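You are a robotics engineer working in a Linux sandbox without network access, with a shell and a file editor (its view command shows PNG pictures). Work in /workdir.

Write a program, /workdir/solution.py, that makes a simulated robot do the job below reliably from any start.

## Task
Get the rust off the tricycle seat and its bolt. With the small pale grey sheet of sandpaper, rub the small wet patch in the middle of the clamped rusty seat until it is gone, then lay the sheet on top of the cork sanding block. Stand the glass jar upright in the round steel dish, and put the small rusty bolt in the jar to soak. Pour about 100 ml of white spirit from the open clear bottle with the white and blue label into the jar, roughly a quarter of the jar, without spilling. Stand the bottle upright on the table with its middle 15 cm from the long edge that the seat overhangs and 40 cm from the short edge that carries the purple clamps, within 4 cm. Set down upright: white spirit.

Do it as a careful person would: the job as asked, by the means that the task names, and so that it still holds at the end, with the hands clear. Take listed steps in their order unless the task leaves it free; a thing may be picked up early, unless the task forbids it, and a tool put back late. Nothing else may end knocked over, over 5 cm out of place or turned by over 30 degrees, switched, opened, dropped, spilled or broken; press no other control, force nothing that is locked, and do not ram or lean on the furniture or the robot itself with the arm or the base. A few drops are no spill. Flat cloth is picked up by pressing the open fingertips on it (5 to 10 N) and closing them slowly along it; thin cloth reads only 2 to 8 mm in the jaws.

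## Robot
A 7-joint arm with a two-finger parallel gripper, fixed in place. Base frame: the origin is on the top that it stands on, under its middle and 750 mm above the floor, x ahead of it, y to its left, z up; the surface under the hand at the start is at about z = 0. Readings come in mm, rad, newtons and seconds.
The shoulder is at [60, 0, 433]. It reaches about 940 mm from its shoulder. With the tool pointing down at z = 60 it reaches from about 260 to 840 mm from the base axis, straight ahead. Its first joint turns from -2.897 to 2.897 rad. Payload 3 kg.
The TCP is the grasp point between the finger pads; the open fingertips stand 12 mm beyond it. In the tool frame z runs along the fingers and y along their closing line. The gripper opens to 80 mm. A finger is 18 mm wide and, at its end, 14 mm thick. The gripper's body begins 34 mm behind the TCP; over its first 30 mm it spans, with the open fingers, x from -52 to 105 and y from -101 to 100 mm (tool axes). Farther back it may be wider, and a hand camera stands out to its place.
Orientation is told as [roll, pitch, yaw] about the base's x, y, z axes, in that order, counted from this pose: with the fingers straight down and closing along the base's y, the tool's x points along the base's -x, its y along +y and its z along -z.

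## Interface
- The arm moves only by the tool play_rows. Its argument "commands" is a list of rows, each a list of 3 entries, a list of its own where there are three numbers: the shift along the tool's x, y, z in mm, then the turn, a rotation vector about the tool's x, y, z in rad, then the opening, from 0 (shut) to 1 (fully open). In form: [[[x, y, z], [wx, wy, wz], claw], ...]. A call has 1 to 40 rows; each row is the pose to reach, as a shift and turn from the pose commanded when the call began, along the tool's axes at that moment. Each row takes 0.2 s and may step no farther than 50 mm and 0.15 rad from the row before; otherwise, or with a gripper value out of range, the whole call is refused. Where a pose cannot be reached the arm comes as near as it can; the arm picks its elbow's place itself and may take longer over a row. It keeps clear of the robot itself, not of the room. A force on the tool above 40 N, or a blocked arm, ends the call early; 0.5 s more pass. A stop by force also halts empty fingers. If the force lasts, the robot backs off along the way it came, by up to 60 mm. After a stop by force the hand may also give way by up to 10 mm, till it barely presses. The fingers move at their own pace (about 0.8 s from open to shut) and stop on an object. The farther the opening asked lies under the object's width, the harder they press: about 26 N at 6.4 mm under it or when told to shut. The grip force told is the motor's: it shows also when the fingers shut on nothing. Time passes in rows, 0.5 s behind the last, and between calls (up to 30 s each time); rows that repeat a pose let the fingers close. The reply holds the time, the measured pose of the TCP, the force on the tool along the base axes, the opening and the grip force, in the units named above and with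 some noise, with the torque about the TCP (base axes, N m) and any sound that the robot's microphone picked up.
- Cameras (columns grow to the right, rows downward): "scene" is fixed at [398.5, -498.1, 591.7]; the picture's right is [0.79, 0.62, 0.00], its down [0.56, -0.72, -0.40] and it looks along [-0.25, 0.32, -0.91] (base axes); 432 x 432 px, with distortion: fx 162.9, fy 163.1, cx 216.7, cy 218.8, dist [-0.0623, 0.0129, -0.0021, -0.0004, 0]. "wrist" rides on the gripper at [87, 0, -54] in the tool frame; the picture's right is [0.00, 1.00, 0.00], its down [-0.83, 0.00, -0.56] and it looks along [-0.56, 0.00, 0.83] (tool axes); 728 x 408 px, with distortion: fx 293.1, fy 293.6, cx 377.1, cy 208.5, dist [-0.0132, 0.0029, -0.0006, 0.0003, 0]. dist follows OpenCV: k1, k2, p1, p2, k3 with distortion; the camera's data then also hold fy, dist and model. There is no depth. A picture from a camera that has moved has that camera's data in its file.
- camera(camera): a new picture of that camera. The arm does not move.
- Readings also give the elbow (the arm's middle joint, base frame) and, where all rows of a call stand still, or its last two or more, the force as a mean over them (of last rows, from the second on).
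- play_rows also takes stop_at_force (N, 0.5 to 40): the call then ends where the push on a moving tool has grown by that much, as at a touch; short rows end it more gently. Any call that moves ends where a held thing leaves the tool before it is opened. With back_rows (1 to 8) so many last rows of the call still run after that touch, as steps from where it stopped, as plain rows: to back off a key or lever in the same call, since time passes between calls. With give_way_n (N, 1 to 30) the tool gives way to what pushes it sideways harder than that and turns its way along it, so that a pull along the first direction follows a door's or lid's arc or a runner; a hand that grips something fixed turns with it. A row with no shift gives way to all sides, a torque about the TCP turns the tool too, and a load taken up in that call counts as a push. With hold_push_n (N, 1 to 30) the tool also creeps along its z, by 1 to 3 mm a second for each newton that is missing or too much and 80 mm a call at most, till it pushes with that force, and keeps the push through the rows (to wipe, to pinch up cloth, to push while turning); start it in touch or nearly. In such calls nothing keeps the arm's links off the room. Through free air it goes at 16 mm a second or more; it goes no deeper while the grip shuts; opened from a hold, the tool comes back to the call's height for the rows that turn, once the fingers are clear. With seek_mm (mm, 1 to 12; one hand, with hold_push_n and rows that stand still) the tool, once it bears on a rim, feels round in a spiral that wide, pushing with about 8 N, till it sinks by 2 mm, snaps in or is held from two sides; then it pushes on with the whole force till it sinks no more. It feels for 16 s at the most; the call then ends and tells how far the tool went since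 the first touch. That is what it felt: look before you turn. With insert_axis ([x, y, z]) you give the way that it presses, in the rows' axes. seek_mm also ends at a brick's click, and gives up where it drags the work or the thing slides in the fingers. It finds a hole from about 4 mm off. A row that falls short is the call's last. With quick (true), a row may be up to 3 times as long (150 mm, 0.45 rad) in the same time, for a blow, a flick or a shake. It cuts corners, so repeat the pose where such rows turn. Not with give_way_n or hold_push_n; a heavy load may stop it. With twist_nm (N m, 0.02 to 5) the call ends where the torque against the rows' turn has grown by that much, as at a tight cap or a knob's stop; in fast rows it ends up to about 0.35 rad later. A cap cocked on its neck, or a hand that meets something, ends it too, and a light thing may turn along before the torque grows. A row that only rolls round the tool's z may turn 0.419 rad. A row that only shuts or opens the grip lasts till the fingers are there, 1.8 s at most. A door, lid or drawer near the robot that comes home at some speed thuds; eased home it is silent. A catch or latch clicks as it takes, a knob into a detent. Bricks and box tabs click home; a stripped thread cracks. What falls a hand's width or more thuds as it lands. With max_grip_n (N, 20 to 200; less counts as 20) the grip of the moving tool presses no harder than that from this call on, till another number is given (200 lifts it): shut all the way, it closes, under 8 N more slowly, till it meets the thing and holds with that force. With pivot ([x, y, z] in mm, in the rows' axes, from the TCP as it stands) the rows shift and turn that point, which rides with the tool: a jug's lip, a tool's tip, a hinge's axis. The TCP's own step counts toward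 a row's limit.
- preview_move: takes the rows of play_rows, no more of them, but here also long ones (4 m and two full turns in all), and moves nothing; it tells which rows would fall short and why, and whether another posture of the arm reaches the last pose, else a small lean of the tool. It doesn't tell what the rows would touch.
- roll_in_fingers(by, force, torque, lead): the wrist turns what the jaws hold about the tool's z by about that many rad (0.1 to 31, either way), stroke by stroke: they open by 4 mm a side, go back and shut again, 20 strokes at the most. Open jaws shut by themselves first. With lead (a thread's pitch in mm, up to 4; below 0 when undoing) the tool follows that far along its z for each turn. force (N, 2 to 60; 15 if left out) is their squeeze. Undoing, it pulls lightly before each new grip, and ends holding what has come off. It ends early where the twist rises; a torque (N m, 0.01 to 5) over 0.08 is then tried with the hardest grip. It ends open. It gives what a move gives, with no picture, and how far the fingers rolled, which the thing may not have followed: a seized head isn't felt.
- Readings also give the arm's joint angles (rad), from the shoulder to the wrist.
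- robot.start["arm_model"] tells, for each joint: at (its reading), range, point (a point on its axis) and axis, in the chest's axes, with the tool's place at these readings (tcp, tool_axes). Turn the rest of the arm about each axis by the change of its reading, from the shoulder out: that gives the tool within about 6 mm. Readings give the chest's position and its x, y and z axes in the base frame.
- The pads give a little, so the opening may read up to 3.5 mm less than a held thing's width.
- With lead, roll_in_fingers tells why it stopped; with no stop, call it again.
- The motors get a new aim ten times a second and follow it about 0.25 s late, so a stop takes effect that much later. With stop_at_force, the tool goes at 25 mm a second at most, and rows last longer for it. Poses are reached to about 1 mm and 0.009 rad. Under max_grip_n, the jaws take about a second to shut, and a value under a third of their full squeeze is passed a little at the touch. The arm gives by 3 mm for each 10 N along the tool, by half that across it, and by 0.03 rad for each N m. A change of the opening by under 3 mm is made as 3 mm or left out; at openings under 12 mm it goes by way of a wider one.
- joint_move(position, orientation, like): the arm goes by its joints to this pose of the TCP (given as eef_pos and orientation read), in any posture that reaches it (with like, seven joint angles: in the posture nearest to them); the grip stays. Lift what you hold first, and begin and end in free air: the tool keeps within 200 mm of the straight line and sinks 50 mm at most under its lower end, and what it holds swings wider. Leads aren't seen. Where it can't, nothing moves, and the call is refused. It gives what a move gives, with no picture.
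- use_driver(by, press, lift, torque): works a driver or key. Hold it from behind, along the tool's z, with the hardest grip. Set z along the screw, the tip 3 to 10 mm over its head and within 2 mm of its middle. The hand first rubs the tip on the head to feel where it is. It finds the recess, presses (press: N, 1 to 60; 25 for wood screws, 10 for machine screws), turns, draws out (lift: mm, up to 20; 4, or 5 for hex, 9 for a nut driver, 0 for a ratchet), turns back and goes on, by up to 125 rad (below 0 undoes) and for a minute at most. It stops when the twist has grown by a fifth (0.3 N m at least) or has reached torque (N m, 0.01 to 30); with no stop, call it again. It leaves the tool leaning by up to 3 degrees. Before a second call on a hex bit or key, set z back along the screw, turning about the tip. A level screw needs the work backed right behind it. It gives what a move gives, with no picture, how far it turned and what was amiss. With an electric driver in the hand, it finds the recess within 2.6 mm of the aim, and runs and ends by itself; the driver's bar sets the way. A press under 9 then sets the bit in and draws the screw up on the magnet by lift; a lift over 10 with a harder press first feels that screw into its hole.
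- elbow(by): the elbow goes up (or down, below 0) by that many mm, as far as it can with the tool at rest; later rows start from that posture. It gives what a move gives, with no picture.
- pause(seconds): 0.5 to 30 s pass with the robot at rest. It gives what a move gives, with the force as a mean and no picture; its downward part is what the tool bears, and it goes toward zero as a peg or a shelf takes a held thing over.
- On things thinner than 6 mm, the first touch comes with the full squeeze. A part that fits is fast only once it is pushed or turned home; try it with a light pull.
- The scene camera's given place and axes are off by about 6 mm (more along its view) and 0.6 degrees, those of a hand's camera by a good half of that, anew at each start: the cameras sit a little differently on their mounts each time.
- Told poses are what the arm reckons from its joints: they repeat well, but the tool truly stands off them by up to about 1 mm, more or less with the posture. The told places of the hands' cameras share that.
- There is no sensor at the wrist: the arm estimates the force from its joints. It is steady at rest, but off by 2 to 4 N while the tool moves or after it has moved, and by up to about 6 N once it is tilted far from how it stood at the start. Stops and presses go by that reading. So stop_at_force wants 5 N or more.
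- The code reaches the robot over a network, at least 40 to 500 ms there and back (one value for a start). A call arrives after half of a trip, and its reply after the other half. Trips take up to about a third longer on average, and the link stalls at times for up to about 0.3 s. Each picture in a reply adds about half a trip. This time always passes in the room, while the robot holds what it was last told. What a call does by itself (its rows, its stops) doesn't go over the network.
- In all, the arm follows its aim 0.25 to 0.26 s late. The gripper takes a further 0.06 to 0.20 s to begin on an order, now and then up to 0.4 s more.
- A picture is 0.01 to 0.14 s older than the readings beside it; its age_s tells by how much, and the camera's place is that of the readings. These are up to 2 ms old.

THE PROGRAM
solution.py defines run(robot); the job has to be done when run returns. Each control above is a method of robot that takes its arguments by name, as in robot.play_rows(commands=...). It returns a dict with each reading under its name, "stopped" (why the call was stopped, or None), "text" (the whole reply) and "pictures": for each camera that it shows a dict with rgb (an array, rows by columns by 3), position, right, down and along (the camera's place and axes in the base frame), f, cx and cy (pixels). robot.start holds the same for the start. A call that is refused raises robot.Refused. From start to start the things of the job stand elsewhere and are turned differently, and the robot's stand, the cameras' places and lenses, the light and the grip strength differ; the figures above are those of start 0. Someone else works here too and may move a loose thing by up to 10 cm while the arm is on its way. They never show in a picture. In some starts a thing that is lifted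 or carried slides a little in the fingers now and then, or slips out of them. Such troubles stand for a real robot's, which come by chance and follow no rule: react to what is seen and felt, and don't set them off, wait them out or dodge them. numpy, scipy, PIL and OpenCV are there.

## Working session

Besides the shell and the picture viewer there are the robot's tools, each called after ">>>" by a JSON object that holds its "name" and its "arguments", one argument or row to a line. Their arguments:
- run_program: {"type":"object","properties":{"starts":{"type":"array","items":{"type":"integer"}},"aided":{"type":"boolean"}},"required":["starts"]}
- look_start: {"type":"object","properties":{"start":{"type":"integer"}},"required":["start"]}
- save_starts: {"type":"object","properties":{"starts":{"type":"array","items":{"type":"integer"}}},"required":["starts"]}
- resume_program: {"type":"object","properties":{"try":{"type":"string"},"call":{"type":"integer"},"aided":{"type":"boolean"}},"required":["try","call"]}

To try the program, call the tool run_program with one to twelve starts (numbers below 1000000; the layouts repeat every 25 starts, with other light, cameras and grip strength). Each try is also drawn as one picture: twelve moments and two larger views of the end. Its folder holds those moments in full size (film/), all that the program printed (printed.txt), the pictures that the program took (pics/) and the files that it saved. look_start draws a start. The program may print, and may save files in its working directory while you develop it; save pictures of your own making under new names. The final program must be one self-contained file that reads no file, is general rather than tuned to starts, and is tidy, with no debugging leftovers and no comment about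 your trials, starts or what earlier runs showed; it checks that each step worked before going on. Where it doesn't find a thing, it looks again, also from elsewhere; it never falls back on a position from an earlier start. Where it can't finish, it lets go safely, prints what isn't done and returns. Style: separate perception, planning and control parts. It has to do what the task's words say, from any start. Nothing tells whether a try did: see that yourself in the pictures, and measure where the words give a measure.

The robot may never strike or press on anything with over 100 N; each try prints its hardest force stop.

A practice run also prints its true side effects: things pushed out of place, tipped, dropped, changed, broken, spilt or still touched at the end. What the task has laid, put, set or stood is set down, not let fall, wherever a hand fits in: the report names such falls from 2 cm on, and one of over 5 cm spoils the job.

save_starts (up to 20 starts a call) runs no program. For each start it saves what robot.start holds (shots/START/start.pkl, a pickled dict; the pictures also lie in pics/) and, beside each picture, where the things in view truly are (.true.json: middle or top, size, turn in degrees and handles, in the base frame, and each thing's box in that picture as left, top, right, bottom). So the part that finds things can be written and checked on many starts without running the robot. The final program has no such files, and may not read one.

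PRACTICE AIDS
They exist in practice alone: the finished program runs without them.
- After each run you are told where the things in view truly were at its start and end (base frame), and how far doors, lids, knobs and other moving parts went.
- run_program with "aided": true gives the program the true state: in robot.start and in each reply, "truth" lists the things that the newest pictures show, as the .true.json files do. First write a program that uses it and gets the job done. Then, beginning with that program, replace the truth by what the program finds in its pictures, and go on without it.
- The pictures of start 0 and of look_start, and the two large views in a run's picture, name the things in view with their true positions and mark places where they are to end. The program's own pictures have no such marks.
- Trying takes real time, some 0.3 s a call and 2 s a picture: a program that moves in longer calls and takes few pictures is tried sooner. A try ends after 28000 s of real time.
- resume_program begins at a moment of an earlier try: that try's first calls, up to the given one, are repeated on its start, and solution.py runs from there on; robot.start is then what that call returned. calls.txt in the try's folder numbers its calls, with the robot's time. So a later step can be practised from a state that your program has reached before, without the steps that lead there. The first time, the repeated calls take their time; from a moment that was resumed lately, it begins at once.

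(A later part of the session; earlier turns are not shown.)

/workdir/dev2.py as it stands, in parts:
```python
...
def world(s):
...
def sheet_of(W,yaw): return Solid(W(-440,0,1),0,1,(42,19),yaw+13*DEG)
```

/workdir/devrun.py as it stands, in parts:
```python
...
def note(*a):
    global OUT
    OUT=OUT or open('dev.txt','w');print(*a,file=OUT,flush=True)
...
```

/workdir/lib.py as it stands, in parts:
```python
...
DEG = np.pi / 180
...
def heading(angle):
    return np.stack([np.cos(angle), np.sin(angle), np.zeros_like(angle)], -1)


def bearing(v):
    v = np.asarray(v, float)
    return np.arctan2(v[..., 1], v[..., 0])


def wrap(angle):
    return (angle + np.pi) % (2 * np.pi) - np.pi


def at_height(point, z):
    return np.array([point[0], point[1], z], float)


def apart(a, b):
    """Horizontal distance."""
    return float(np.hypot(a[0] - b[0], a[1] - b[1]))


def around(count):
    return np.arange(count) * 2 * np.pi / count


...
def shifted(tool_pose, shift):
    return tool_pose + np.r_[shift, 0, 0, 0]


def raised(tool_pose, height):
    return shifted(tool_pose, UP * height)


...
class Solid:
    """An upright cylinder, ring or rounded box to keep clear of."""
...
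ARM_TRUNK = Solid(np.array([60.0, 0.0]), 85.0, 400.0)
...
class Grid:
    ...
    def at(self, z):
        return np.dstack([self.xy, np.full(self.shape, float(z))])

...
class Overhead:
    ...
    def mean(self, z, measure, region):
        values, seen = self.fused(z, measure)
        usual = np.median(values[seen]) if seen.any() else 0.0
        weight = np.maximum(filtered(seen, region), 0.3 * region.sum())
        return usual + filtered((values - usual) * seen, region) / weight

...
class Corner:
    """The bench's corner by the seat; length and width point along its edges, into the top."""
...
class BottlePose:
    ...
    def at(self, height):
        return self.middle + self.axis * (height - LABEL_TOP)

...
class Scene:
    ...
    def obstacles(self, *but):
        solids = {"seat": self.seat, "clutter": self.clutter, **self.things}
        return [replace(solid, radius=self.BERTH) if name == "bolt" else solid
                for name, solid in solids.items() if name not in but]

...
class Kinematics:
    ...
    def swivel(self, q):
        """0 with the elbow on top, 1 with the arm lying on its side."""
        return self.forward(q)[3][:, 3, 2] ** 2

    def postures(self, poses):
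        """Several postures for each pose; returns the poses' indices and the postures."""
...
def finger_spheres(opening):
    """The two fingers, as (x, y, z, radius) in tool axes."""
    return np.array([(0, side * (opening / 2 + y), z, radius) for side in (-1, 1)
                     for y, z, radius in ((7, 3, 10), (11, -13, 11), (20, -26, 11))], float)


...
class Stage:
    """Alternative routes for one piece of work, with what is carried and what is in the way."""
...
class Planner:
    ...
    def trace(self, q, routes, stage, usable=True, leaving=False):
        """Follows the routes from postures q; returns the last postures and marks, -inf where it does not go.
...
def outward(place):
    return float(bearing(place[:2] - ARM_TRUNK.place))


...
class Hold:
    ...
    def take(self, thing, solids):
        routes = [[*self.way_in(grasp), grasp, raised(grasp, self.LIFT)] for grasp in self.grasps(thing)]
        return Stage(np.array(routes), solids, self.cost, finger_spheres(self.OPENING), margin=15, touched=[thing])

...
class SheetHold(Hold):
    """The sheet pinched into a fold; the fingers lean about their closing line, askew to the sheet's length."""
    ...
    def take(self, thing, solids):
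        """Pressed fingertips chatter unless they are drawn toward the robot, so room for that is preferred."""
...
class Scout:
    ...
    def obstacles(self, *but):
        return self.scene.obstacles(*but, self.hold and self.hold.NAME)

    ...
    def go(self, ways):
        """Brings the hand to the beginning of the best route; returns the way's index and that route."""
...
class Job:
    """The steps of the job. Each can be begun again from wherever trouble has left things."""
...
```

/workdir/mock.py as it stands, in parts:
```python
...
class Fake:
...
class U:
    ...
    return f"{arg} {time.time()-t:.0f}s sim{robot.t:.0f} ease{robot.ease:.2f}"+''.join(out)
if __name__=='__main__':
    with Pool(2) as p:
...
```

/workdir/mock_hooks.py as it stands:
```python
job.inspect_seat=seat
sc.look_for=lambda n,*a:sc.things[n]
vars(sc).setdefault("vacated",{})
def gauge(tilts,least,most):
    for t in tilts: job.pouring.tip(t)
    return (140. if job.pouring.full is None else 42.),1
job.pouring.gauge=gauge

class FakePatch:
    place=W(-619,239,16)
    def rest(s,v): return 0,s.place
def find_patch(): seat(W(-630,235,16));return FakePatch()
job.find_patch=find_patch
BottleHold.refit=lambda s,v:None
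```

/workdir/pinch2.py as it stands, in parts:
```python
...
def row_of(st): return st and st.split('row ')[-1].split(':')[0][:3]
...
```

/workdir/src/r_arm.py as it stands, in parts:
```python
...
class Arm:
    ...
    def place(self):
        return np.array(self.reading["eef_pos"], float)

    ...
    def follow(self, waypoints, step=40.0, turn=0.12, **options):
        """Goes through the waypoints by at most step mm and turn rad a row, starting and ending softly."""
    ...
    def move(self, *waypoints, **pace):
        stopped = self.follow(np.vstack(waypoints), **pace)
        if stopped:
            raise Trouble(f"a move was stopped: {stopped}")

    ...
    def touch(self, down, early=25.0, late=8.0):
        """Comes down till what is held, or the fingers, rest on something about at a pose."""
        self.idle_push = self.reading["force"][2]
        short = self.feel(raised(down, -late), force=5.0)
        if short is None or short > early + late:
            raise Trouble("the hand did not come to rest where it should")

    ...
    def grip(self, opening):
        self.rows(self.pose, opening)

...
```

```bash
cd /workdir; cat > feas.py <<'E'
"""feas.py layouts: which sheet holds are feasible (drag, best route rate)"""
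import mock,sys
from mock import *
def tab(arg):
    S=int(arg);robot=Fake(S);job=Job(robot);sc=job.scene;W,yaw,th,fx=world(S)
    hid={2:(-284,-117),5:(-448,-189),7:(-487,-87),19:(-470,-197),21:(-432,-169),22:(-486,-61)}
    sc.things=dict(th,sheet=replace(sheet_of(W,yaw),place=W(-440,0,0)));sc.things.setdefault('bolt',Solid(W(*hid.get(S,(-500,-60)),0) if S else np.array([69.,-160,0]),6,29.))
    sc.seat=Solid(W(-622,240,16),85,16);sc.clutter=U(fx);sc.corner=Corner(W(-720,270,0),heading(yaw),heading(yaw-np.pi/2))
    pl=job.scout.planner;sh=sc.things['sheet'];out=f"{S} sheet {sh.place[:2].round()} r{apart(sh.place,ARM_TRUNK.place):.0f} long axis vs outward {wrap(2*(sh.yaw-outward(sh.place)))/2/DEG:.0f}\n"
    for lean in (0,10,20,-10,-20,-35,-50):
        out+=f" {lean:4}:"
        for skew in (-45,-35,-25,-12,0,12,25,35,45):
            h=SheetHold(lean*DEG,skew*DEG);st=h.take(sh,sc.obstacles('sheet'));r=st.routes
            i,q=pl.kin.postures(r[:,2]);txt='   -   '
            if len(i):
                _,m=pl.trace(q,r[i][:,2:],st);_,m2=pl.trace(q,r[i][:,[2,1,0]],st);m=np.minimum(m,m2)
                if m.max()>-np.inf:
                    k=np.argmax(m-(st.costs[i]-h.cost));txt=f" {(18,9,0)[i[k]%3]:2}/{m[k]:3.1f}"
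            out+=txt
        out+='\n'
    return out
if __name__=='__main__':
    with Pool(2) as p:
        for o in p.imap(tab,sys.argv[1:]): print(o,flush=True,end='')
E
export OMP_NUM_THREADS=1 OPENBLAS_NUM_THREADS=1; time python feas.py 4 10 23 17 8 2 21
```

```text
4 sheet [219. 318.] r356 long axis vs outward 85
    0: 18/0.9 18/1.1 18/1.0 18/1.5 18/1.5  9/1.2 18/0.5 18/0.7 18/0.3
   10:   -     0/-0.9  9/1.2 18/1.4 18/1.5 18/1.0 18/0.5 18/1.1 18/0.5
   20:   -      -     9/0.6 18/0.6   -     0/0.6   -    18/0.9 18/0.6
  -10: 18/1.3 18/1.4 18/1.3 18/1.5 18/1.2 18/0.7 18/0.5 18/0.8 18/0.2
  -20: 18/1.5 18/1.5 18/1.5 18/1.1  0/1.3  0/0.7   -    18/0.9 18/0.6
  -35:  0/1.0  0/1.2  0/1.4   -      -      -      -     0/0.8  0/0.4
  -50:   -      -      -      -      -      -      -     0/0.2   -   
10 sheet [ 380. -130.] r345 long axis vs outward -55
    0:  9/1.0   -      -      -      -      -      -    18/1.1 18/1.5
   10:  9/1.3  0/0.7   -      -      -      -      -    18/1.2 18/1.5
   20: 18/1.3  0/1.4   -      -      -      -    18/0.5 18/1.5 18/1.5
  -10:  9/1.3  0/0.7   -      -      -      -      -    18/1.2 18/1.5
  -20: 18/1.3  0/1.4   -      -      -      -    18/0.5 18/1.5 18/1.3
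  -35: 18/1.1 18/1.2  0/1.2   -      -      -    18/1.5 18/0.9 18/0.8
  -50: 18/-0.0   -    18/0.8  0/0.4   -    18/0.9 18/0.9   -      -   
23 sheet [ 389. -148.] r361 long axis vs outward 82
    0: 18/0.6 18/0.3  0/0.8   -      -      -      -      -      -   
   10: 18/1.0 18/0.5   -     0/0.8   -      -      -      -      -   
   20: 18/1.2 18/1.0   -     0/0.6   -     0/0.0   -      -      -   
  -10:  0/1.5  0/1.5  0/1.3  0/0.2   -      -      -      -      -   
  -20: 18/0.3  0/1.3  0/1.2  0/0.6   -     0/0.0   -      -      -   
  -35: 18/1.4 18/1.3 18/0.3   -      -      -      -      -      -   
  -50: 18/0.9 18/0.9 18/0.6   -      -      -      -      -      -   
17 sheet [ 354. -184.] r347 long axis vs outward -90
    0: 18/1.5 18/1.5 18/1.5  0/1.4   -      -      -      -      -   
   10: 18/1.5 18/1.5 18/1.4  9/1.2   -      -      -      -      -   
   20: 18/1.2 18/1.2 18/0.1  0/1.3  0/1.1   -      -      -      -   
  -10: 18/1.5 18/1.5 18/1.4  9/1.2   -      -      -      -      -   
  -20: 18/0.4 18/0.7 18/1.4 18/1.2  0/1.1   -      -      -      -   
  -35:   -     0/0.5 18/0.8 18/0.5  0/1.4  0/0.3   -      -      -   
  -50:   -      -      -      -      -     0/0.7   -      -    18/0.9
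8 sheet [380. 270.] r419 long axis vs outward 63
    0:   -      -      -      -      -      -     0/1.0   -     0/0.9
   10:   -      -      -      -      -      -      -      -      -   
   20:   -      -      -      -      -     0/0.9  9/0.7  0/1.2   -   
  -10:   -      -      -      -      -      -     9/0.9   -      -   
  -20:   -      -      -      -      -     0/1.0 18/1.0   -      -   
  -35:   -      -      -      -     0/0.6  0/1.5 18/0.3  0/0.6   -   
  -50:  9/0.8   -      -      -     0/0.6  0/1.1  0/0.9  0/0.9   -   
2 sheet [380. 470.] r569 long axis vs outward 47
    0: 18/1.5 18/1.5 18/1.5 18/1.5 18/1.5 18/1.5 18/1.5 18/1.5 18/1.5
   10: 18/1.5 18/1.5 18/1.5 18/1.5 18/1.5 18/1.5 18/1.5 18/1.5 18/1.5
   20: 18/1.5 18/1.5 18/1.5 18/1.5 18/1.5 18/1.5 18/1.5 18/1.5 18/1.5
  -10: 18/1.5 18/1.5 18/1.5 18/1.5 18/1.5 18/1.5 18/1.5 18/1.5 18/1.5
  -20: 18/1.5 18/1.5 18/1.5 18/1.5 18/1.5 18/1.5 18/1.5 18/1.5 18/1.4
  -35: 18/1.5 18/1.5 18/1.5 18/1.5 18/1.5 18/1.5 18/1.5 18/1.3 18/1.3
  -50: 18/0.9 18/0.9 18/0.9 18/0.9 18/0.9 18/0.9   -      -      -   
21 sheet [361. 177.] r349 long axis vs outward -62
    0:  0/-0.2   -      -      -      -      -      -      -      -   
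   10:  0/0.5   -      -     0/0.4  0/0.4   -      -     0/0.6   -   
   20:  0/1.3  0/1.2  0/1.3  0/1.3  0/1.3  0/1.3  0/1.2  0/1.3   -   
  -10:  0/-0.5   -      -      -      -      -      -     0/0.3   -   
  -20:  0/1.1  0/0.9  0/0.8  0/1.1  0/1.1  0/0.8  0/0.9  0/1.2   -   
  -35: 18/0.9 18/1.0 18/1.2 18/1.4 18/1.5 18/1.3 18/1.1 18/0.9  0/1.5
  -50: 18/0.8 18/0.8 18/0.4 18/0.7 18/0.3 18/0.8 18/0.8 18/0.3   -   
real	0m13.904s
user	0m24.443s
sys	0m0.299s
```

```bash
cd /workdir; cat solution.py | head -3; ls; cat pinch2.py | head -40; tail -5 pinch4.py; cat runs/070_start425/solution.py 2>/dev/null | head; ls runs/070_start425
```

```text
"""Rubs the wet patch off the tricycle seat and puts its bolt to soak in white spirit.

Perception makes out the bench and its things from pictures of the wrist camera, planning chooses holds, routes and
__pycache__
bolts.py
build.py
cl.py
crop.py
crops.py
dev.py
dev2.py
dev3.py
devrun.py
dv.sh
dv2.sh
ed.py
feas.py
geo.py
jl.py
lg.py
lib.py
lip.py
liq.py
liqv.py
lv.py
mock.py
mock2.py
mock_hooks.py
mont.py
mv.py
nj.py
nw.py
old
pch.py
pics
pinch.py
pinch2.py
pinch3.py
pinch4.py
pinch5.py
pv.py
pv2.py
ratio.py
runs
shc.py
shots
solution.py
sprag.py
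src
start0
strip.py
t1.py
t10.py
t11.py
t12.py
t13.py
t14.py
t15.py
t16.py
t17.py
t18.py
t19.py
t2.py
t20.py
t21.py
t3.py
t4.py
t5.py
t6.py
t7.py
t8.py
t9.py
tab.py
tab2.py
tb.py
tb2.py
tb3.py
tb4.py
tg.py
tg2.py
tg3.py
tg4.py
tgv.py
tl.py
tsv.py
v
ver.py
wipe.py
"""Aided rig: full pinch trials on a sheet that is spread out again between them."""
from devrun import *
from dev2 import sheet_of
class U:
    top=300
    def __init__(s,fx): s.fx=fx
    def distance(s,p): return np.min([f.distance(p) for f in s.fx[1:]],0)
def rig(robot,variants,reps=2,hold_of=None):
  try:
    job=Job(robot);sc=job.scene;arm=job.arm;W,yaw,th,fx=world(S)
    sc.things=dict(th,sheet=replace(sheet_of(W,yaw),place=W(-440,0,0)))
    sc.seat=Solid(W(-622,240,16),85,16);sc.clutter=U(fx);sc.corner=Corner(W(-720,270,0),heading(yaw),heading(yaw-np.pi/2));sc.middle=W(-440,0,0)
    holds=hold_of or SheetHold.all();others=sc.obstacles
    way,(top,near,grasp,lifted)=job.scout.go([[h.take(sc.things['sheet'],others('sheet')),h.wipe(W(-619,239,16),others('sheet','seat')),h.lay(sc.things['block'],others('sheet','block'))] for h in holds])
    hold=holds[way];O=hold.OPENING;arm.grip(O);note('lean',hold.lean/DEG,'skew',hold.skew/DEG,'r',apart(grasp,[0,0]),arm.joints)
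    def truth():
        t=[t for t in robot.camera(camera='wrist')['truth'] if t['name']=='sandpaper']
        if not t: return None
        c=np.array(t[0]['own_corners']);e=np.roll(c,-1,0)-c;L=np.linalg.norm(e,axis=1);k=L.argmax() ;return c.mean(0),bearing(e[k]-e[(k+2)%4]),(L[k]+L[(k+2)%4])/2,t[0]['top_z']
    def aim():
        c,yaw,L,z=truth();g=min(hold.grasps(Solid(at_height(c,0),0,1,yaw=yaw)),key=lambda g:abs(wrap(g[3]-grasp[3])));g[3]=grasp[3]+wrap(g[3]-grasp[3]);return g,L,z
    def spread(first,to):
        with suppress(Trouble): arm.stroke(np.r_[first,np.linspace(max(first,4),to,12),to],4.5)
        arm.opening=arm.width;arm.move(raised(arm.pose,50),step=15)
    names=list(variants);names=names[S%len(names):]+names[:S%len(names)]
    for rep in range(reps):
      for name in names:
        for _ in range(3):
            g,L0,z0=aim()
            if L0>76 and z0<7 or _==2: break
            arm.grip(18+10*_);arm.move(raised(g,10),step=15)
            with suppress(Trouble): arm.touch(g,12)
            spread(arm.width,62)
        if apart(g,grasp)>50: note('walked off');return
        arm.grip(O);arm.move(raised(g,12),step=15);arm.touch(g,8)
        st=variants[name](arm,O);w=arm.width;arm.opening=0 if w<12 else w
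        arm.follow(raised(g,25),step=10);w2=arm.width;c,_,L,z=truth()
        note(name,'OK' if 1<=w2<=9 and z>20 else 'no',f"stop={st} from L{L0:.0f} z{z0:.0f} w {w:.1f} {w2:.1f} grip {arm.reading['grip_force']:.0f} L{L:.0f} z{z:.0f}")
        if 1<=w2<=9 and z>20:
            arm.move(raised(grasp,12),step=15)
            arm.move(near,top,step=20);truth()
        except Trouble as e:
            note(e)
            with suppress(Trouble): arm.raise_elbow();arm.follow(raised(arm.pose,60),step=15)
  except Exception: note(traceback.format_exc())
import sys;sys.path.insert(0,"/workdir")
from pinch5 import rig5
V={'45fast9':(45,36,6,9,2.0),'45slow18':(45,36,11,18,2.0),'0fast9':(0,50,6,9,2.0),'35slow18':(35,40,11,18,2.0),'45mid12':(45,30,8,12,2.5),'25fast9':(25,50,6,9,2.0),'45slow9':(45,36,11,9,2.0),'35mid12':(35,40,8,12,2.5)}
def run(robot): rig5(robot,V,10)
calls.txt
dev.txt
film
film.png
pics
printed.txt
solution.py
```

```bash
cd /workdir
cat > pinch6.py <<'E'
"""Aided rig: turning the flat sheet on the bench under the fingertips."""
from pinch2 import *
def rig6(robot,variants):
  try:
    job=Job(robot);sc=job.scene;arm=job.arm;W,yaw,th,fx=world(S);home=W(-440,0,0)
    sc.things=dict(th,sheet=replace(sheet_of(W,yaw),place=home))
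    sc.seat=Solid(W(-622,240,16),85,16);sc.clutter=U(fx);sc.corner=Corner(W(-720,270,0),heading(yaw),heading(yaw-np.pi/2));sc.middle=home
    state={}
    def truth():
        t=[t for t in robot.camera(camera='wrist')['truth'] if t['name']=='sandpaper'][0]
        c=np.array(t['own_corners']);e=np.roll(c,-1,0)-c;k=state.setdefault('k',np.linalg.norm(e,axis=1).argmax());L=np.linalg.norm(e,axis=1)
        sc.things['sheet']=s=replace(sc.things['sheet'],place=at_height(c.mean(0),0),yaw=bearing(e[k]-e[(k+2)%4]));return s,(L[k]+L[(k+2)%4])/2,t['top_z']
    names=list(variants);k=S%len(names);names=names[k:]+names[:k];sign=1;hold=SheetHold()
    for name in names:
        O,rows,drag,side,depth=variants[name];s0=sc.things['sheet'];routes=[];turn=45*DEG*sign;sign=-sign
        for y in around(24):
            g=hold.at(s0.place,y);o=outward(g);e=shifted(g,-heading(o)*drag+heading(o+np.pi/2)*side);e[3]+=turn;routes.append([raised(g,25),g,e,raised(e,60)])
        arm.grip(O)
        try: _,(near,g,e,up)=job.scout.go([[Stage(np.array(routes),sc.obstacles('sheet'),0.0,finger_spheres(O),margin=15,heights=(0,200))]])
        except NoWay: note(name,'no way');continue
        arm.move(raised(g,10),step=15);arm.touch(g,8);q=arm.joints
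        first=raised(arm.pose,-depth);P=np.linspace(first,first+e-g,rows+1)[1:]
        st=row_of(arm.rows([*P,raised(P[-1],5),raised(P[-1],12)]));f=arm.reading['stopped']
        arm.follow(raised(arm.pose,70),step=15);s,L,z=truth();d=s.place-s0.place;o=outward(g)
        note(f"{name:8} stop={st} turn {turn/DEG:.0f} got {wrap(2*(s.yaw-s0.yaw))/2/DEG:.0f} skew {wrap(2*(g[3]+np.pi/2-s0.yaw))/2/DEG:.0f} out {d@heading(o):.0f} side {d@heading(o+np.pi/2):.0f} L{L:.0f} z{z:.0f} r{apart(g,ARM_TRUNK.place):.0f} sw{job.scout.planner.kin.swivel(q)[0]:.1f}",(f or '')[:40])
  except Exception: note(traceback.format_exc())
E
cat > solution.py <<'E'
import sys;sys.path.insert(0,"/workdir")
from pinch6 import rig6
V={'a':(18,6,0,0,0.0),'b':(18,6,9,0,0.5),'c':(18,6,-9,0,0.0),'d':(18,6,0,12,0.0),'e':(18,12,0,0,-0.5),'f':(18,6,0,-12,0.5),'g':(18,6,-20,0,-0.5),'h':(18,6,0,0,1.0),'i':(10,6,0,0,0.0),'j':(18,12,0,0,0.0)}
def run(robot): rig6(robot,V)
E
grep -n "def row_of" -A4 devrun.py pinch*.py
```

```text
pinch2.py:45:def row_of(st): return st and st.split('row ')[-1].split(':')[0][:3]
pinch2.py-46-def hp(arm,o,f): return row_of(arm.rows([arm.pose]*len(o),o,hold_push_n=float(np.clip(arm.idle_push+f,1,12)),insert_axis=(arm.axes.T@-UP).tolist()))
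pinch2.py-47-def push(f,step,dwell=5,still=0):
pinch2.py-48-    return lambda arm,O: hp(arm,np.r_[[O]*(dwell+1),np.repeat(np.arange(O-step,12,-step),1+still),0,0,0],f)
pinch2.py-49-def place(f,step,dwell=6):
```

>>> {"name": "run_program", "arguments": {
  "starts": [435,423,417,408],
  "aided": true
}}

```text
start 435: the program ran to its end; ended at 116 s after 70 calls; force stops 0; side effects: none; picture: runs/071_start435/film.png
truly, at the start (base frame, mm): sandpaper middle [380.0, -130.0, 1.0], its own corners [[352.0, -93.0, 0.0], [371.0, -175.0, 0.0], [408.0, -167.0, 0.0], [389.0, -85.0, 0.0]], 100% lying open; sanding block middle [586.0, -142.0, 15.0], turned -24.0 degrees; glass jar middle [354.0, 0.0, 50.0], turned 33.0 degrees; steel parts dish middle [169.0, -255.0, 21.0], turned 99.0 degrees; rusty bolt middle [461.0, -82.0, 15.0], turned 98.0 degrees; white spirit bottle middle [386.0, -334.0, 122.0], turned 91.0 degrees; cordless drill gear slider middle [330.0, -508.0, 238.0], slid to 0.0 (shut 0.0, open 14.0); lamp head middle [515.0, -491.0, 218.0], turned to 0.0 degrees (shut -30.0, open 30.0); cordless drill middle [330.0, -518.0, 146.0], turned -90.0 degrees; lamp button middle [516.0, -474.0, 145.0], slid to -0.0 (shut 0.0, open 4.0); work lamp middle [515.0, -498.0, 142.0], turned 88.0 degrees
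truly, at the end (base frame, mm): sandpaper middle [388.0, -141.0, 1.0], its own corners [[359.0, -105.0, 0.0], [379.0, -186.0, 0.0], [416.0, -178.0, 0.0], [396.0, -96.0, 0.0]], 100% lying open; sanding block middle [586.0, -142.0, 15.0], turned -24.0 degrees; glass jar middle [354.0, 0.0, 50.0], turned 33.0 degrees; steel parts dish middle [169.0, -255.0, 21.0], turned 99.0 degrees; rusty bolt middle [461.0, -82.0, 15.0], turned 98.0 degrees; white spirit bottle middle [386.0, -334.0, 122.0], turned 91.0 degrees; tricycle seat middle [594.0, 50.0, 8.0], turned -90.0 degrees; side bar clamp middle [467.0, 145.0, -112.0], turned -77.0 degrees; lamp button middle [516.0, -474.0, 145.0], slid to -0.0 (shut 0.0, open 4.0); battery pack middle [330.0, -490.0, 28.0], turned -90.0 degrees; cordless drill middle [330.0, -518.0, 146.0], turned -90.0 degrees; work lamp middle [515.0, -498.0, 142.0], turned 88.0 degrees; battery pack middle [515.0, -498.0, 28.0], turned 88.0 degrees; lamp head middle [515.0, -491.0, 218.0], turned to 0.0 degrees (shut -30.0, open 30.0); cordless drill gear slider middle [330.0, -508.0, 238.0], slid to 0.0 (shut 0.0, open 14.0); corner bar clamp middle [630.0, 151.0, -112.0], turned -88.0 degrees
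truly, parts that move: cordless drill gear slider slides from 0 (shut) to 14 (open) mm: 0 at the start, 0 to 0 on the way, 0 at the end; lamp head turns from -30 (shut) to 30 (open) degrees: 0 at the start, 0 to 0 on the way, 0 at the end; lamp button slides from 0 (shut) to 4 (open) mm: -0 at the start, -0 to -0 on the way, -0 at the end; side clamp release lever turns from 0 (shut) to 12 (open) degrees: -0 at the start, -0 to -0 on the way, -0 at the end; side clamp jaw slides from 0 (shut) to 195 (open) mm: 45.6 at the start, 45.6 to 45.6 on the way, 45.6 at the end; side clamp trigger turns from 0 (shut) to 17 (open) degrees: -0 at the start, -0 to -0 on the way, -0 at the end; corner clamp jaw slides from 0 (shut) to 195 (open) mm: 45.6 at the start, 45.6 to 45.6 on the way, 45.6 at the end

start 423: the program ran to its end; ended at 103 s after 70 calls; force stops 0; side effects: none; picture: runs/071_start423/film.png
truly, at the start (base frame, mm): sandpaper middle [389.0, -148.0, 1.0], its own corners [[395.0, -103.0, 0.0], [351.0, -174.0, 0.0], [383.0, -194.0, 0.0], [427.0, -123.0, 0.0]], 100% lying open; sanding block middle [494.0, -297.0, 15.0], turned 137.0 degrees; glass jar middle [366.0, -18.0, 50.0], turned -140.0 degrees; steel parts dish middle [202.0, -137.0, 21.0], turned -40.0 degrees; white spirit bottle middle [265.0, -322.0, 122.0], turned 136.0 degrees; work table top [78.0, -460.0, 0.0], turned -135.0 degrees; side bar clamp middle [645.0, -16.0, -112.0], turned -122.0 degrees
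truly, at the end (base frame, mm): sandpaper middle [401.0, -156.0, 1.0], its own corners [[388.0, -112.0, 0.0], [376.0, -195.0, 0.0], [414.0, -201.0, 0.0], [425.0, -117.0, 0.0]], 100% lying open; sanding block middle [494.0, -297.0, 15.0], turned 137.0 degrees; glass jar middle [366.0, -18.0, 50.0], turned -140.0 degrees; steel parts dish middle [202.0, -137.0, 21.0], turned -40.0 degrees; rusty bolt middle [421.0, -96.0, 15.0], turned -129.0 degrees; white spirit bottle middle [265.0, -322.0, 122.0], turned 136.0 degrees; work table top [78.0, -460.0, 0.0], turned -135.0 degrees; tricycle seat middle [667.0, -173.0, 8.0], turned -135.0 degrees; side bar clamp middle [645.0, -16.0, -112.0], turned -122.0 degrees; battery pack middle [99.0, -368.0, 28.0], turned -135.0 degrees; corner bar clamp middle [764.0, -127.0, -112.0], turned -133.0 degrees; work lamp middle [224.0, -504.0, 142.0], turned 43.0 degrees; cordless drill middle [80.0, -387.0, 146.0], turned -135.0 degrees; battery pack middle [224.0, -504.0, 28.0], turned 43.0 degrees; lamp head middle [229.0, -500.0, 218.0], turned to 0.0 degrees (shut -30.0, open 30.0); cordless drill gear slider middle [86.0, -380.0, 238.0], slid to 0.0 (shut 0.0, open 14.0)
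truly, parts that move: side clamp release lever turns from 0 (shut) to 12 (open) degrees: -0 at the start, -0 to -0 on the way, -0 at the end; side clamp jaw slides from 0 (shut) to 195 (open) mm: 45.6 at the start, 45.6 to 45.6 on the way, 45.6 at the end; side clamp trigger turns from 0 (shut) to 17 (open) degrees: -0 at the start, -0 to -0 on the way, -0 at the end; corner clamp release lever turns from 0 (shut) to 12 (open) degrees: -0 at the start, -0 to -0 on the way, -0 at the end; corner clamp jaw slides from 0 (shut) to 195 (open) mm: 45.6 at the start, 45.6 to 45.6 on the way, 45.6 at the end; lamp head turns from -30 (shut) to 30 (open) degrees: 0 at the start, 0 to 0 on the way, 0 at the end; cordless drill gear slider slides from 0 (shut) to 14 (open) mm: 0 at the start, 0 to 0 on the way, 0 at the end

start 417: the program ran to its end; ended at 112 s after 70 calls; force stops 0; side effects: none; picture: runs/071_start417/film.png
truly, at the start (base frame, mm): sandpaper middle [354.0, -184.0, 1.0], its own corners [[360.0, -138.0, 0.0], [315.0, -209.0, 0.0], [347.0, -229.0, 0.0], [392.0, -158.0, 0.0]], 100% lying open; sanding block middle [462.0, -274.0, 15.0], turned 117.0 degrees; glass jar middle [357.0, -53.0, 50.0], turned 170.0 degrees; steel parts dish middle [146.0, -218.0, 21.0], turned -124.0 degrees; white spirit bottle middle [333.0, -390.0, 122.0], turned 179.0 degrees; work table top [43.0, -495.0, 0.0], turned -135.0 degrees; side bar clamp middle [609.0, -51.0, -112.0], turned -122.0 degrees; side clamp release lever middle [630.0, -18.0, -40.0], turned to -0.0 degrees (shut 0.0, open 12.0)
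truly, at the end (base frame, mm): sandpaper middle [358.0, -191.0, 1.0], its own corners [[370.0, -146.0, 0.0], [317.0, -211.0, 0.0], [346.0, -235.0, 0.0], [400.0, -171.0, 0.0]], 100% lying open; sanding block middle [462.0, -274.0, 15.0], turned 117.0 degrees; glass jar middle [357.0, -53.0, 50.0], turned 170.0 degrees; steel parts dish middle [146.0, -218.0, 21.0], turned -124.0 degrees; rusty bolt middle [341.0, -256.0, 15.0], turned -122.0 degrees; white spirit bottle middle [333.0, -390.0, 122.0], turned 179.0 degrees; work table top [43.0, -495.0, 0.0], turned -135.0 degrees; tricycle seat middle [632.0, -208.0, 8.0], turned -135.0 degrees; side bar clamp middle [609.0, -51.0, -112.0], turned -122.0 degrees; side clamp jaw middle [627.0, -22.0, -72.0], slid to 45.6 (shut 0.0, open 195.0); battery pack middle [64.0, -403.0, 28.0], turned -135.0 degrees; work lamp middle [189.0, -539.0, 142.0], turned 43.0 degrees; cordless drill middle [44.0, -423.0, 146.0], turned -135.0 degrees; corner bar clamp middle [729.0, -162.0, -112.0], turned -133.0 degrees; battery pack middle [189.0, -539.0, 28.0], turned 43.0 degrees; lamp head middle [194.0, -535.0, 218.0], turned to 0.0 degrees (shut -30.0, open 30.0)
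truly, parts that move: side clamp release lever turns from 0 (shut) to 12 (open) degrees: -0 at the start, -0 to -0 on the way, -0 at the end; side clamp jaw slides from 0 (shut) to 195 (open) mm: 45.6 at the start, 45.6 to 45.6 on the way, 45.6 at the end; side clamp trigger turns from 0 (shut) to 17 (open) degrees: -0 at the start, -0 to -0 on the way, -0 at the end; corner clamp release lever turns from 0 (shut) to 12 (open) degrees: -0 at the start, -0 to -0 on the way, -0 at the end; lamp head turns from -30 (shut) to 30 (open) degrees: 0 at the start, 0 to 0 on the way, 0 at the end; corner clamp jaw slides from 0 (shut) to 195 (open) mm: 45.6 at the start, 45.6 to 45.6 on the way, 45.6 at the end; cordless drill gear slider slides from 0 (shut) to 14 (open) mm: 0 at the start, 0 to 0 on the way, 0 at the end

start 408: the program ran to its end; ended at 13 s after 10 calls; force stops 0; side effects: none; picture: runs/071_start408/film.png
truly, at the start (base frame, mm): sandpaper middle [380.0, 270.0, 1.0], its own corners [[352.0, 307.0, 0.0], [371.0, 225.0, 0.0], [408.0, 233.0, 0.0], [389.0, 315.0, 0.0]], 100% lying open; sanding block middle [529.0, 287.0, 15.0], turned -30.0 degrees; glass jar middle [163.0, 320.0, 50.0], turned 25.0 degrees; steel parts dish middle [211.0, 146.0, 21.0], turned -99.0 degrees; rusty bolt middle [438.0, 260.0, 15.0], turned 88.0 degrees; white spirit bottle middle [358.0, 168.0, 122.0], turned -115.0 degrees
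truly, at the end (base frame, mm): sandpaper middle [380.0, 270.0, 1.0], its own corners [[352.0, 307.0, 0.0], [371.0, 225.0, 0.0], [408.0, 233.0, 0.0], [389.0, 315.0, 0.0]], 100% lying open; sanding block middle [529.0, 287.0, 15.0], turned -30.0 degrees; glass jar middle [163.0, 320.0, 50.0], turned 25.0 degrees; steel parts dish middle [211.0, 146.0, 21.0], turned -99.0 degrees; rusty bolt middle [438.0, 260.0, 15.0], turned 88.0 degrees; white spirit bottle middle [358.0, 168.0, 122.0], turned -115.0 degrees
```

```bash
cd /workdir; tail -n 30 runs/071_*/dev.txt
```

```text
==> runs/071_start408/dev.txt <==
i no way
j no way
a no way
b no way
c no way
d no way
e no way
f no way
g no way
h no way

==> runs/071_start417/dev.txt <==
h        stop=None turn 45 got 28 skew -73 out -1 side 0 L84 z1 r347 sw0.0 
i        stop=None turn -45 got -37 skew -41 out 0 side -1 L84 z1 r346 sw0.0 
j        stop=None turn 45 got 9 skew -79 out -0 side -1 L84 z1 r346 sw0.0 
a        stop=None turn -45 got -25 skew -43 out -1 side 2 L85 z1 r346 sw0.0 
b        stop=None turn 45 got 45 skew -78 out -9 side -0 L84 z1 r345 sw0.0 
c        stop=None turn -45 got -24 skew -63 out 5 side 2 L84 z1 r336 sw0.0 
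d        stop=None turn 45 got 24 skew 82 out -2 side 5 L84 z1 r342 sw0.0 
e        stop=None turn -45 got -38 skew -78 out -1 side 1 L84 z1 r339 sw0.0 
f        stop=None turn 45 got 44 skew -84 out -0 side -12 L84 z1 r339 sw0.0 
g        stop=None turn -45 got -33 skew -83 out 15 side 0 L84 z1 r339 sw0.0 

==> runs/071_start423/dev.txt <==
d        stop=None turn 45 got 44 skew -88 out 0 side 11 L84 z1 r361 sw0.0 
e        stop=None turn -45 got -25 skew -87 out -1 side -2 L84 z1 r361 sw0.0 
f        stop=None turn 45 got 43 skew 88 out -0 side -11 L83 z1 r360 sw0.0 
g        stop=None turn -45 got -43 skew 90 out 20 side 0 L84 z1 r360 sw0.0 
h        stop=None turn 45 got 44 skew 73 out -0 side -0 L84 z1 r380 sw0.0 
i        stop=None turn -45 got -44 skew 74 out 0 side 1 L84 z1 r380 sw0.0 
j        stop=None turn 45 got 20 skew 73 out -1 side 0 L84 z1 r380 sw0.0 
a        stop=None turn -45 got -31 skew -82 out 0 side -1 L84 z1 r379 sw0.0 
b        stop=None turn 45 got 43 skew 84 out -9 side 1 L84 z1 r379 sw0.0 
c        stop=None turn -45 got -27 skew 86 out 5 side -1 L84 z1 r370 sw0.0 

==> runs/071_start435/dev.txt <==
f        stop=None turn 45 got 44 skew 47 out -1 side -12 L84 z1 r345 sw0.0 
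g        stop=None turn -45 got -34 skew 48 out 15 side 1 L84 z1 r345 sw0.0 
h        stop=None turn 45 got 44 skew 37 out 0 side 0 L84 z1 r360 sw0.0 
i        stop=None turn -45 got -39 skew 37 out -1 side 0 L84 z1 r360 sw0.0 
j        stop=None turn 45 got 32 skew 32 out -1 side -6 L84 z1 r359 sw0.0 
a        stop=None turn -45 got -41 skew 30 out -1 side 0 L84 z1 r358 sw0.0 
b        stop=None turn 45 got 31 skew 26 out -6 side 0 L84 z1 r357 sw0.0 
c        stop=None turn -45 got -31 skew 40 out 6 side -1 L84 z1 r352 sw0.0 
d        stop=None turn 45 got 26 skew 25 out 0 side 8 L84 z1 r357 sw0.0 
e        stop=None turn -45 got -32 skew 60 out -1 side 2 L84 z1 r357 sw0.0 
```

```bash
cd /workdir; cat src/b_things.py; cat src/g_scene.py; sed -n 18,97p src/a_head.py
```

```text
# ----------------------------------------------------------------------------------------------------------------------
# The job and the sizes of its things
# ----------------------------------------------------------------------------------------------------------------------

GOAL_FROM_LONG_EDGE, GOAL_FROM_SHORT_EDGE, GOAL_TOLERANCE = 150.0, 400.0, 30.0
POUR_VOLUME = 100.0

BENCH_WIDTH = 750.0
TIP, FINGER_HALF_WIDTH, FULL_OPENING = 12.0, 9.0, 80.0
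SHEET_SIZE = (85.0, 38.0)
BLOCK_SIZE = (110.0, 62.0, 30.0)
SEAT_TOP, SEAT_AREA, PATCH_RADIUS, CLAMP_TOP = 16.0, 36000.0, 18.0, 58.0
DISH_RADIUS, DISH_HEIGHT, DISH_FLOOR = 75.0, 42.0, 14.0
JAR_RADIUS, JAR_HEIGHT = 43.0, 100.0
JAR_RIM = [(100.0, 35.5), (100.0, 38.0)]
JAR_BANDS = [(19.0, 42.5), (44.0, 42.5), (78.0, 41.5)]
BOLT_HEIGHT = 29.0
BOTTLE_FLOOR, BOTTLE_WALL = 3.0, 1.0
LABEL_TOP, LABEL_RADIUS, RING_HEIGHT, RING_RADIUS = 141.0, 37.7, 221.0, 17.5
BOTTLE_RADIUS, BOTTLE_NECK, BOTTLE_HEIGHT = 38.0, 14.0, 243.0
BOTTLE_PROFILE = np.array([(0, 34), (6, 36.8), (152, 36.8), (158, 36.5), (164, 35.6), (170, 33.3), (180, 28),
                           (200, 17.8), (210, 14.5), (243, 14)])
PLATE_CORNERS = np.array([(-195.0, -122.0, 70.0), (150.0, 216.0, 100.0)])
MOUNT_PLAY = np.array([3.0, 3.0, 3.0, 0.006, 0.006, 0.006])


def corner_distance(a, b):
    """Distance from the region where both signed distances are negative."""
    return np.hypot(np.maximum(a, 0), np.maximum(b, 0)) + np.minimum(np.maximum(a, b), 0)


@dataclass
class Solid:
    """An upright cylinder, ring or rounded box to keep clear of."""
    place: np.ndarray
    radius: float
    top: float
    half: tuple = (0.0, 0.0)
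    yaw: float = 0.0
    wall: float = np.inf

    def distance(self, points):
        x, y = points[..., 0] - self.place[0], points[..., 1] - self.place[1]
        cos, sin = np.cos(self.yaw), np.sin(self.yaw)
        side = corner_distance(np.abs(x * cos + y * sin) - self.half[0],
                               np.abs(y * cos - x * sin) - self.half[1]) - self.radius
        return corner_distance(np.maximum(side, -side - self.wall), points[..., 2] - self.top)


STAND_PLATE = Solid(np.array([-22.0, 48.0]), 0.0, 100.0, (173.0, 171.0))
STAND_MAST = Solid(np.array([-160.0, 180.0]), 35.0, 2000.0)
ARM_TRUNK = Solid(np.array([60.0, 0.0]), 85.0, 400.0)
class Scene:
    """What is known of the bench: it is built from survey views and kept up to date from near views."""

    FINDERS = {"bottle": (find_bottle, 0.42), "dish": (find_dish, 0.52), "jar": (find_jar, 0.39),
               "block": (find_block, 0.72), "sheet": (find_sheet, 0.62), "bolt": (find_bolt, 0.78)}
    FLAT, STACKS = {"block", "sheet", "bolt"}, [{"jar", "dish"}, {"sheet", "block"}]
    NEAR, BERTH, LEAST_DETAIL, FAVOUR = 170.0, 16.0, 0.5, 0.11

    def __init__(self):
        self.mount = np.zeros(6)
        self.views, self.pairs, self.reliefs = [], [], []
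        self.things, self.unsure, self.vacated = {}, set(), {}
        self.middle = self.clamps = self.corner = self.seat = self.clutter = None

    def add(self, views):
        """Takes in survey views; each makes a stereo pair with the next."""
        self.views += views
        self.pairs += zip(views, views[1:])

    def sketch(self, start):
        """Sets the middle of the area that the clamps and the large things take."""
        overhead = Overhead(self.views, Grid(start, 680, 4.0))
        clamps, score = find_clamps(overhead)
        places = [clamps if score > 0.4 else start, start]
        for name in ("dish", "bottle"):
            finder, enough = self.FINDERS[name]
            thing, score = finder(overhead)
            places += [thing.place] * (score > 0.8 * enough)
        self.middle = at_height((np.min(places, 0) + np.max(places, 0)) / 2, 0)

    def build(self):
        """Makes out everything anew from all survey views; tells whether the corner and the seat are found."""
        self.mount = find_mount(self.views, Grid(self.middle, 350, 1.5))
        for view in self.views:
            view.correct(self.mount)
        self.reliefs = [Relief(*pair) for pair in self.pairs]
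        self.clamps, clamps_score = find_clamps(Overhead(self.views, Grid(self.middle, 600, 5.0)))
        overhead = Overhead(self.views, Grid(self.clamps, 520, 3.0), self.reliefs)
        self.corner, corner_score = find_corner(overhead, self.clamps)
        seat, seat_score = find_seat(overhead, self.clamps)
        self.seat = Solid(seat, 85.0, SEAT_TOP)
        self.things, self.unsure, self.clutter = {}, set(), None
        for name, (finder, enough) in self.FINDERS.items():
            if name == "sheet":
                self.clutter = Clutter(self.reliefs, self.corner, [STAND_PLATE, *self.things.values()])
            self.things[name], score = finder(self.overhead_for(name, self.views, self.reliefs))
            if score < enough:
                self.unsure.add(name)
        return clamps_score > 0.4 and corner_score > 0.2 and 0.8 < seat_score < 1.6

    def overhead_for(self, name, views, reliefs):
        """The bench, set up to look for a thing where it has room and the views show enough."""
        if name in self.FLAT:
            views = [view.past(self.things[other] for other in {"bottle", "jar"} - self.unsure) for view in views]
        overhead = Overhead(views, Grid(self.corner.work_area, 500, 2.5), reliefs)
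        overhead.allowed = self.room_for(name, overhead.grid.at(0)) & (overhead.detail > self.LEAST_DETAIL)
        return overhead

    def obstacles(self, *but):
        solids = {"seat": self.seat, "clutter": self.clutter, **self.things}
        return [replace(solid, radius=self.BERTH) if name == "bolt" else solid
                for name, solid in solids.items() if name not in but]

    def room_for(self, name, points):
        """Where on the bench the middle of a thing can lie."""
        room = (self.corner.inside(points) > 5) & (STAND_PLATE.distance(points) > 0) & (self.seat.distance(points) > 0)
        if self.clutter is not None and name in self.FLAT:
            room &= ~self.clutter.covers(points)
        for other, thing in self.things.items():
            if other != name and other not in self.unsure and {name, other} not in self.STACKS:
                room &= replace(thing, wall=np.inf).distance(points) > 0
        return room

    def supports(self, name):
        """The heights on which a thing may rest, each with what it then rests on."""
        rests = {"jar": [(DISH_FLOOR, self.things["dish"])],
                 "sheet": [(BLOCK_SIZE[2], self.things["block"]), (SEAT_TOP, self.seat)]}
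        return [(0.0, None)] + rests.get(name, [])

    def look_for(self, name, view, near, held=None):
        """Finds a thing in a near view, round a place, and keeps it; returns None if it is not there."""
        finder, enough = self.FINDERS[name]
        if "bottle" not in (name, held):
            view = view.past([self.things["bottle"]])
        overhead = Overhead([view], Grid(near, self.NEAR, 1.25))
        ground, fits, known = overhead.grid.at(0), [], self.things[name].place
        if name not in self.unsure:
            overhead.favour = self.FAVOUR * np.clip(2 - np.linalg.norm(overhead.grid.xy - known[:2], axis=2) / 9, 0, 1)
        for foot, support in self.supports(name):
            if support is None:
                overhead.allowed = self.room_for(name, ground)
                if name == "jar":
                    overhead.allowed &= np.linalg.norm(ground - self.things["dish"].place, axis=2) > DISH_RADIUS
                fits.append(finder(overhead))
            else:
                overhead.allowed = replace(support, wall=np.inf).distance(ground) < 0
                fits += [finder(overhead, foot)] if overhead.allowed.any() else []
        thing, score = max(fits, key=lambda fit: fit[1])
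        if score < enough:
            return None
        if self.clutter.covers(thing.place + cylinder(thing.radius, [0])).mean() > 0.5:
            self.clutter.give_up(thing)
        self.things[name] = thing
        self.unsure.discard(name)
        return thing

    def expect(self, name, foot):
        """Notes a thing as resting on a point, till it is seen."""
        thing = self.things[name]
        self.things[name] = replace(thing, place=foot, top=thing.top + foot[2] - thing.place[2])

    def lose(self, name, near):
        """Notes a thing as lying under a point; if it fell from there, it may have gone anywhere."""
        self.expect(name, at_height(near, 0))
        if near[2] > 40:
            self.unsure.add(name)

    def guesses(self, name, pairs):
        """The likeliest places of a thing: on what it may rest on, and by some new stereo pairs of views."""
        yield from (support.place for _, support in self.supports(name)[1:])
        if pairs:
            overhead = self.overhead_for(name, sum(pairs, []), [Relief(*pair) for pair in pairs])
            for _ in range(5):
                place = self.FINDERS[name][0](overhead)[0].place
                overhead.allowed &= np.linalg.norm(overhead.grid.xy - place[:2], axis=2) > 80
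                yield place

    def room_at(self, spots, name):
        """How far some spots on the bench are from all things but one, and from the edges."""
        solids = [replace(thing, wall=np.inf) for other, thing in self.things.items() if other != name]
        gaps = [solid.distance(spots) for solid in solids + [self.seat, STAND_PLATE]]
        return np.min(gaps + [self.clutter.distance(spots + UP * Clutter.IGNORED), self.corner.inside(spots)], 0)

    def free_spot(self, near, name, within=18.0):
        """The spot close to a place where a thing has the most room."""
        spots = at_height(near, 0) + np.vstack([heading(around(12)) * radius for radius in np.linspace(0, within, 4)])
        room = np.minimum(self.room_at(spots, name), self.things[name].radius + 20)
        return spots[np.argmax(room - 0.1 * np.linalg.norm(spots[:, :2] - near[:2], axis=1))]

    def bare_spots(self, name):
        """Spots that are known to be bare, since things have lain there or are to; the thing's own comes last."""
        places = [self.vacated[other] for other in sorted(self.vacated, key=lambda other: other == name)]
        spots = [self.free_spot(place, name) for place in [self.bottle_goal, *places]]
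        return [spot for spot in spots if self.room_at(spot, name) > self.things[name].radius] or spots[-1:]

    @property
    def jar_in_dish(self):
        jar, dish = self.things["jar"], self.things["dish"]
        return jar.place[2] > 0 and apart(jar.place, dish.place) < DISH_RADIUS - JAR_RADIUS

    @property
    def bottle_goal(self):
        return self.corner.spot(GOAL_FROM_LONG_EDGE, GOAL_FROM_SHORT_EDGE)
from scipy.spatial.transform import Rotation

UP = np.array([0.0, 0.0, 1.0])
TOOL_DOWN = np.diag([-1.0, 1.0, -1.0])
DEG = np.pi / 180


class Trouble(Exception):
    """A step did not work."""


class NoWay(Trouble):
    """The arm cannot get there."""


class FellShort(Trouble):
    """The arm did not get where it was sent."""


class Lost(Trouble):
    """A thing is nowhere to be seen."""


def unit(v):
    v = np.asarray(v, float)
    return v / np.linalg.norm(v, axis=-1, keepdims=True)


def rotvec(matrix):
    return Rotation.from_matrix(matrix).as_rotvec()


def heading(angle):
    return np.stack([np.cos(angle), np.sin(angle), np.zeros_like(angle)], -1)


def bearing(v):
    v = np.asarray(v, float)
    return np.arctan2(v[..., 1], v[..., 0])


def wrap(angle):
    return (angle + np.pi) % (2 * np.pi) - np.pi


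def at_height(point, z):
    return np.array([point[0], point[1], z], float)


def apart(a, b):
    """Horizontal distance."""
    return float(np.hypot(a[0] - b[0], a[1] - b[1]))


def around(count):
    return np.arange(count) * 2 * np.pi / count


def cylinder(radius, heights):
    """Points round the z axis."""
    return np.vstack([heading(around(16)) * radius + UP * z for z in heights])


def pose(place, yaw, lean=0.0, roll=0.0):
    """A tool pose: the fingers lean from straight down toward yaw, and are rolled about themselves."""
    return np.array([*place, yaw, lean, roll], float)


def axes_of(poses):
    angles = np.asarray(poses, float)[..., 3:]
    flat = angles.reshape(-1, 3) * [1, -1, 1] + [0, np.pi, 0]
    return Rotation.from_euler("ZYZ", flat).as_matrix().reshape(*angles.shape, 3)


def shifted(tool_pose, shift):
    return tool_pose + np.r_[shift, 0, 0, 0]


def raised(tool_pose, height):
    return shifted(tool_pose, UP * height)
```

```bash
cd /workdir; grep -n "def find_sheet" -A32 src/d_find.py; cat ed.py; cat mock_hooks.py
```

```text
163:def find_sheet(overhead, foot=0.0):
164-    """The sheet lying flat; where it is expected, it may also be shortened by a ridge."""
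165-    def score(half, yaw):
166-        shape = overhead.distances(0, half, yaw)
167-        along_x, along_y = np.gradient(shape)
168-        sides = np.rint((np.arctan2(along_y, along_x) - yaw) / (np.pi / 2)) % 4
169-        grey = np.sort([overhead.contrast(foot, greyness, shape, sides == side) for side in range(4)], 0)[:2].mean(0)
170-        dark = np.maximum(-overhead.contrast(foot, brightness, shape) - 0.25, 0)
171-        plain = np.maximum(0.7 - overhead.mean(foot, mottle, shape < 0), 0)
172-        flaws = dark + plain + overhead.mean(foot, purple, shape < 0) + overhead.doubt(foot, shape < 0)
173-        return overhead.outline(foot, shape) + 2.5 * np.minimum(grey, 0.15) - flaws
174-    flat = np.array(SHEET_SIZE) / 2
175-    fits = [overhead.best_turned(partial(score, flat))]
176-    if np.any(overhead.favour):
177-        fits.append(overhead.best_turned(lambda yaw: score(flat - (5.5, 0), yaw) - (overhead.favour == 0)))
178-    place, yaw, best = max(fits, key=lambda fit: fit[2])
179-    return Solid(at_height(place, foot), 0.0, foot + 1, flat, yaw), best
180-
181-
182-def correlation(image, template, window):
183-    """How well the template, within a window, explains the image round each cell; faint likenesses count less."""
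184-    window = window / window.sum()
185-    template = template - (template * window).sum()
186-    spread = filtered(image ** 2, window) - filtered(image, window) ** 2
187-    return filtered(image, template * window) / np.sqrt((template ** 2 * window).sum() * (spread.clip(0) + 0.08 ** 2))
188-
189-
190-def backdrop(image):
191-    """The image without its small spots; the edges of large stains stay."""
192-    levels = np.rint((image - image.min()) * 80).clip(0, 255).astype(np.uint8)
193-    return cv2.medianBlur(levels, 41) / 80 + image.min()
194-
195-
def edit(p,*pairs):
    import os;p='src/'+p if os.path.exists('src/'+p) else p
    s=open(p).read()
    for a,b in pairs:
        assert s.count(a)>=1,(p,a)
        s=s.replace(a,b)
    open(p,'w').write(s)
def between(p,a,b,new):
    p='src/'+p;s=open(p).read();i=s.index(a);j=s.index(b,i+1) if b else len(s)
    open(p,'w').write(s[:i]+new+s[j:])
job.inspect_seat=seat
sc.look_for=lambda n,*a:sc.things[n]
vars(sc).setdefault("vacated",{})
def gauge(tilts,least,most):
    for t in tilts: job.pouring.tip(t)
    return (140. if job.pouring.full is None else 42.),1
job.pouring.gauge=gauge

class FakePatch:
    place=W(-619,239,16)
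    def rest(s,v): return 0,s.place
def find_patch(): seat(W(-630,235,16));return FakePatch()
job.find_patch=find_patch
BottleHold.refit=lambda s,v:None
```

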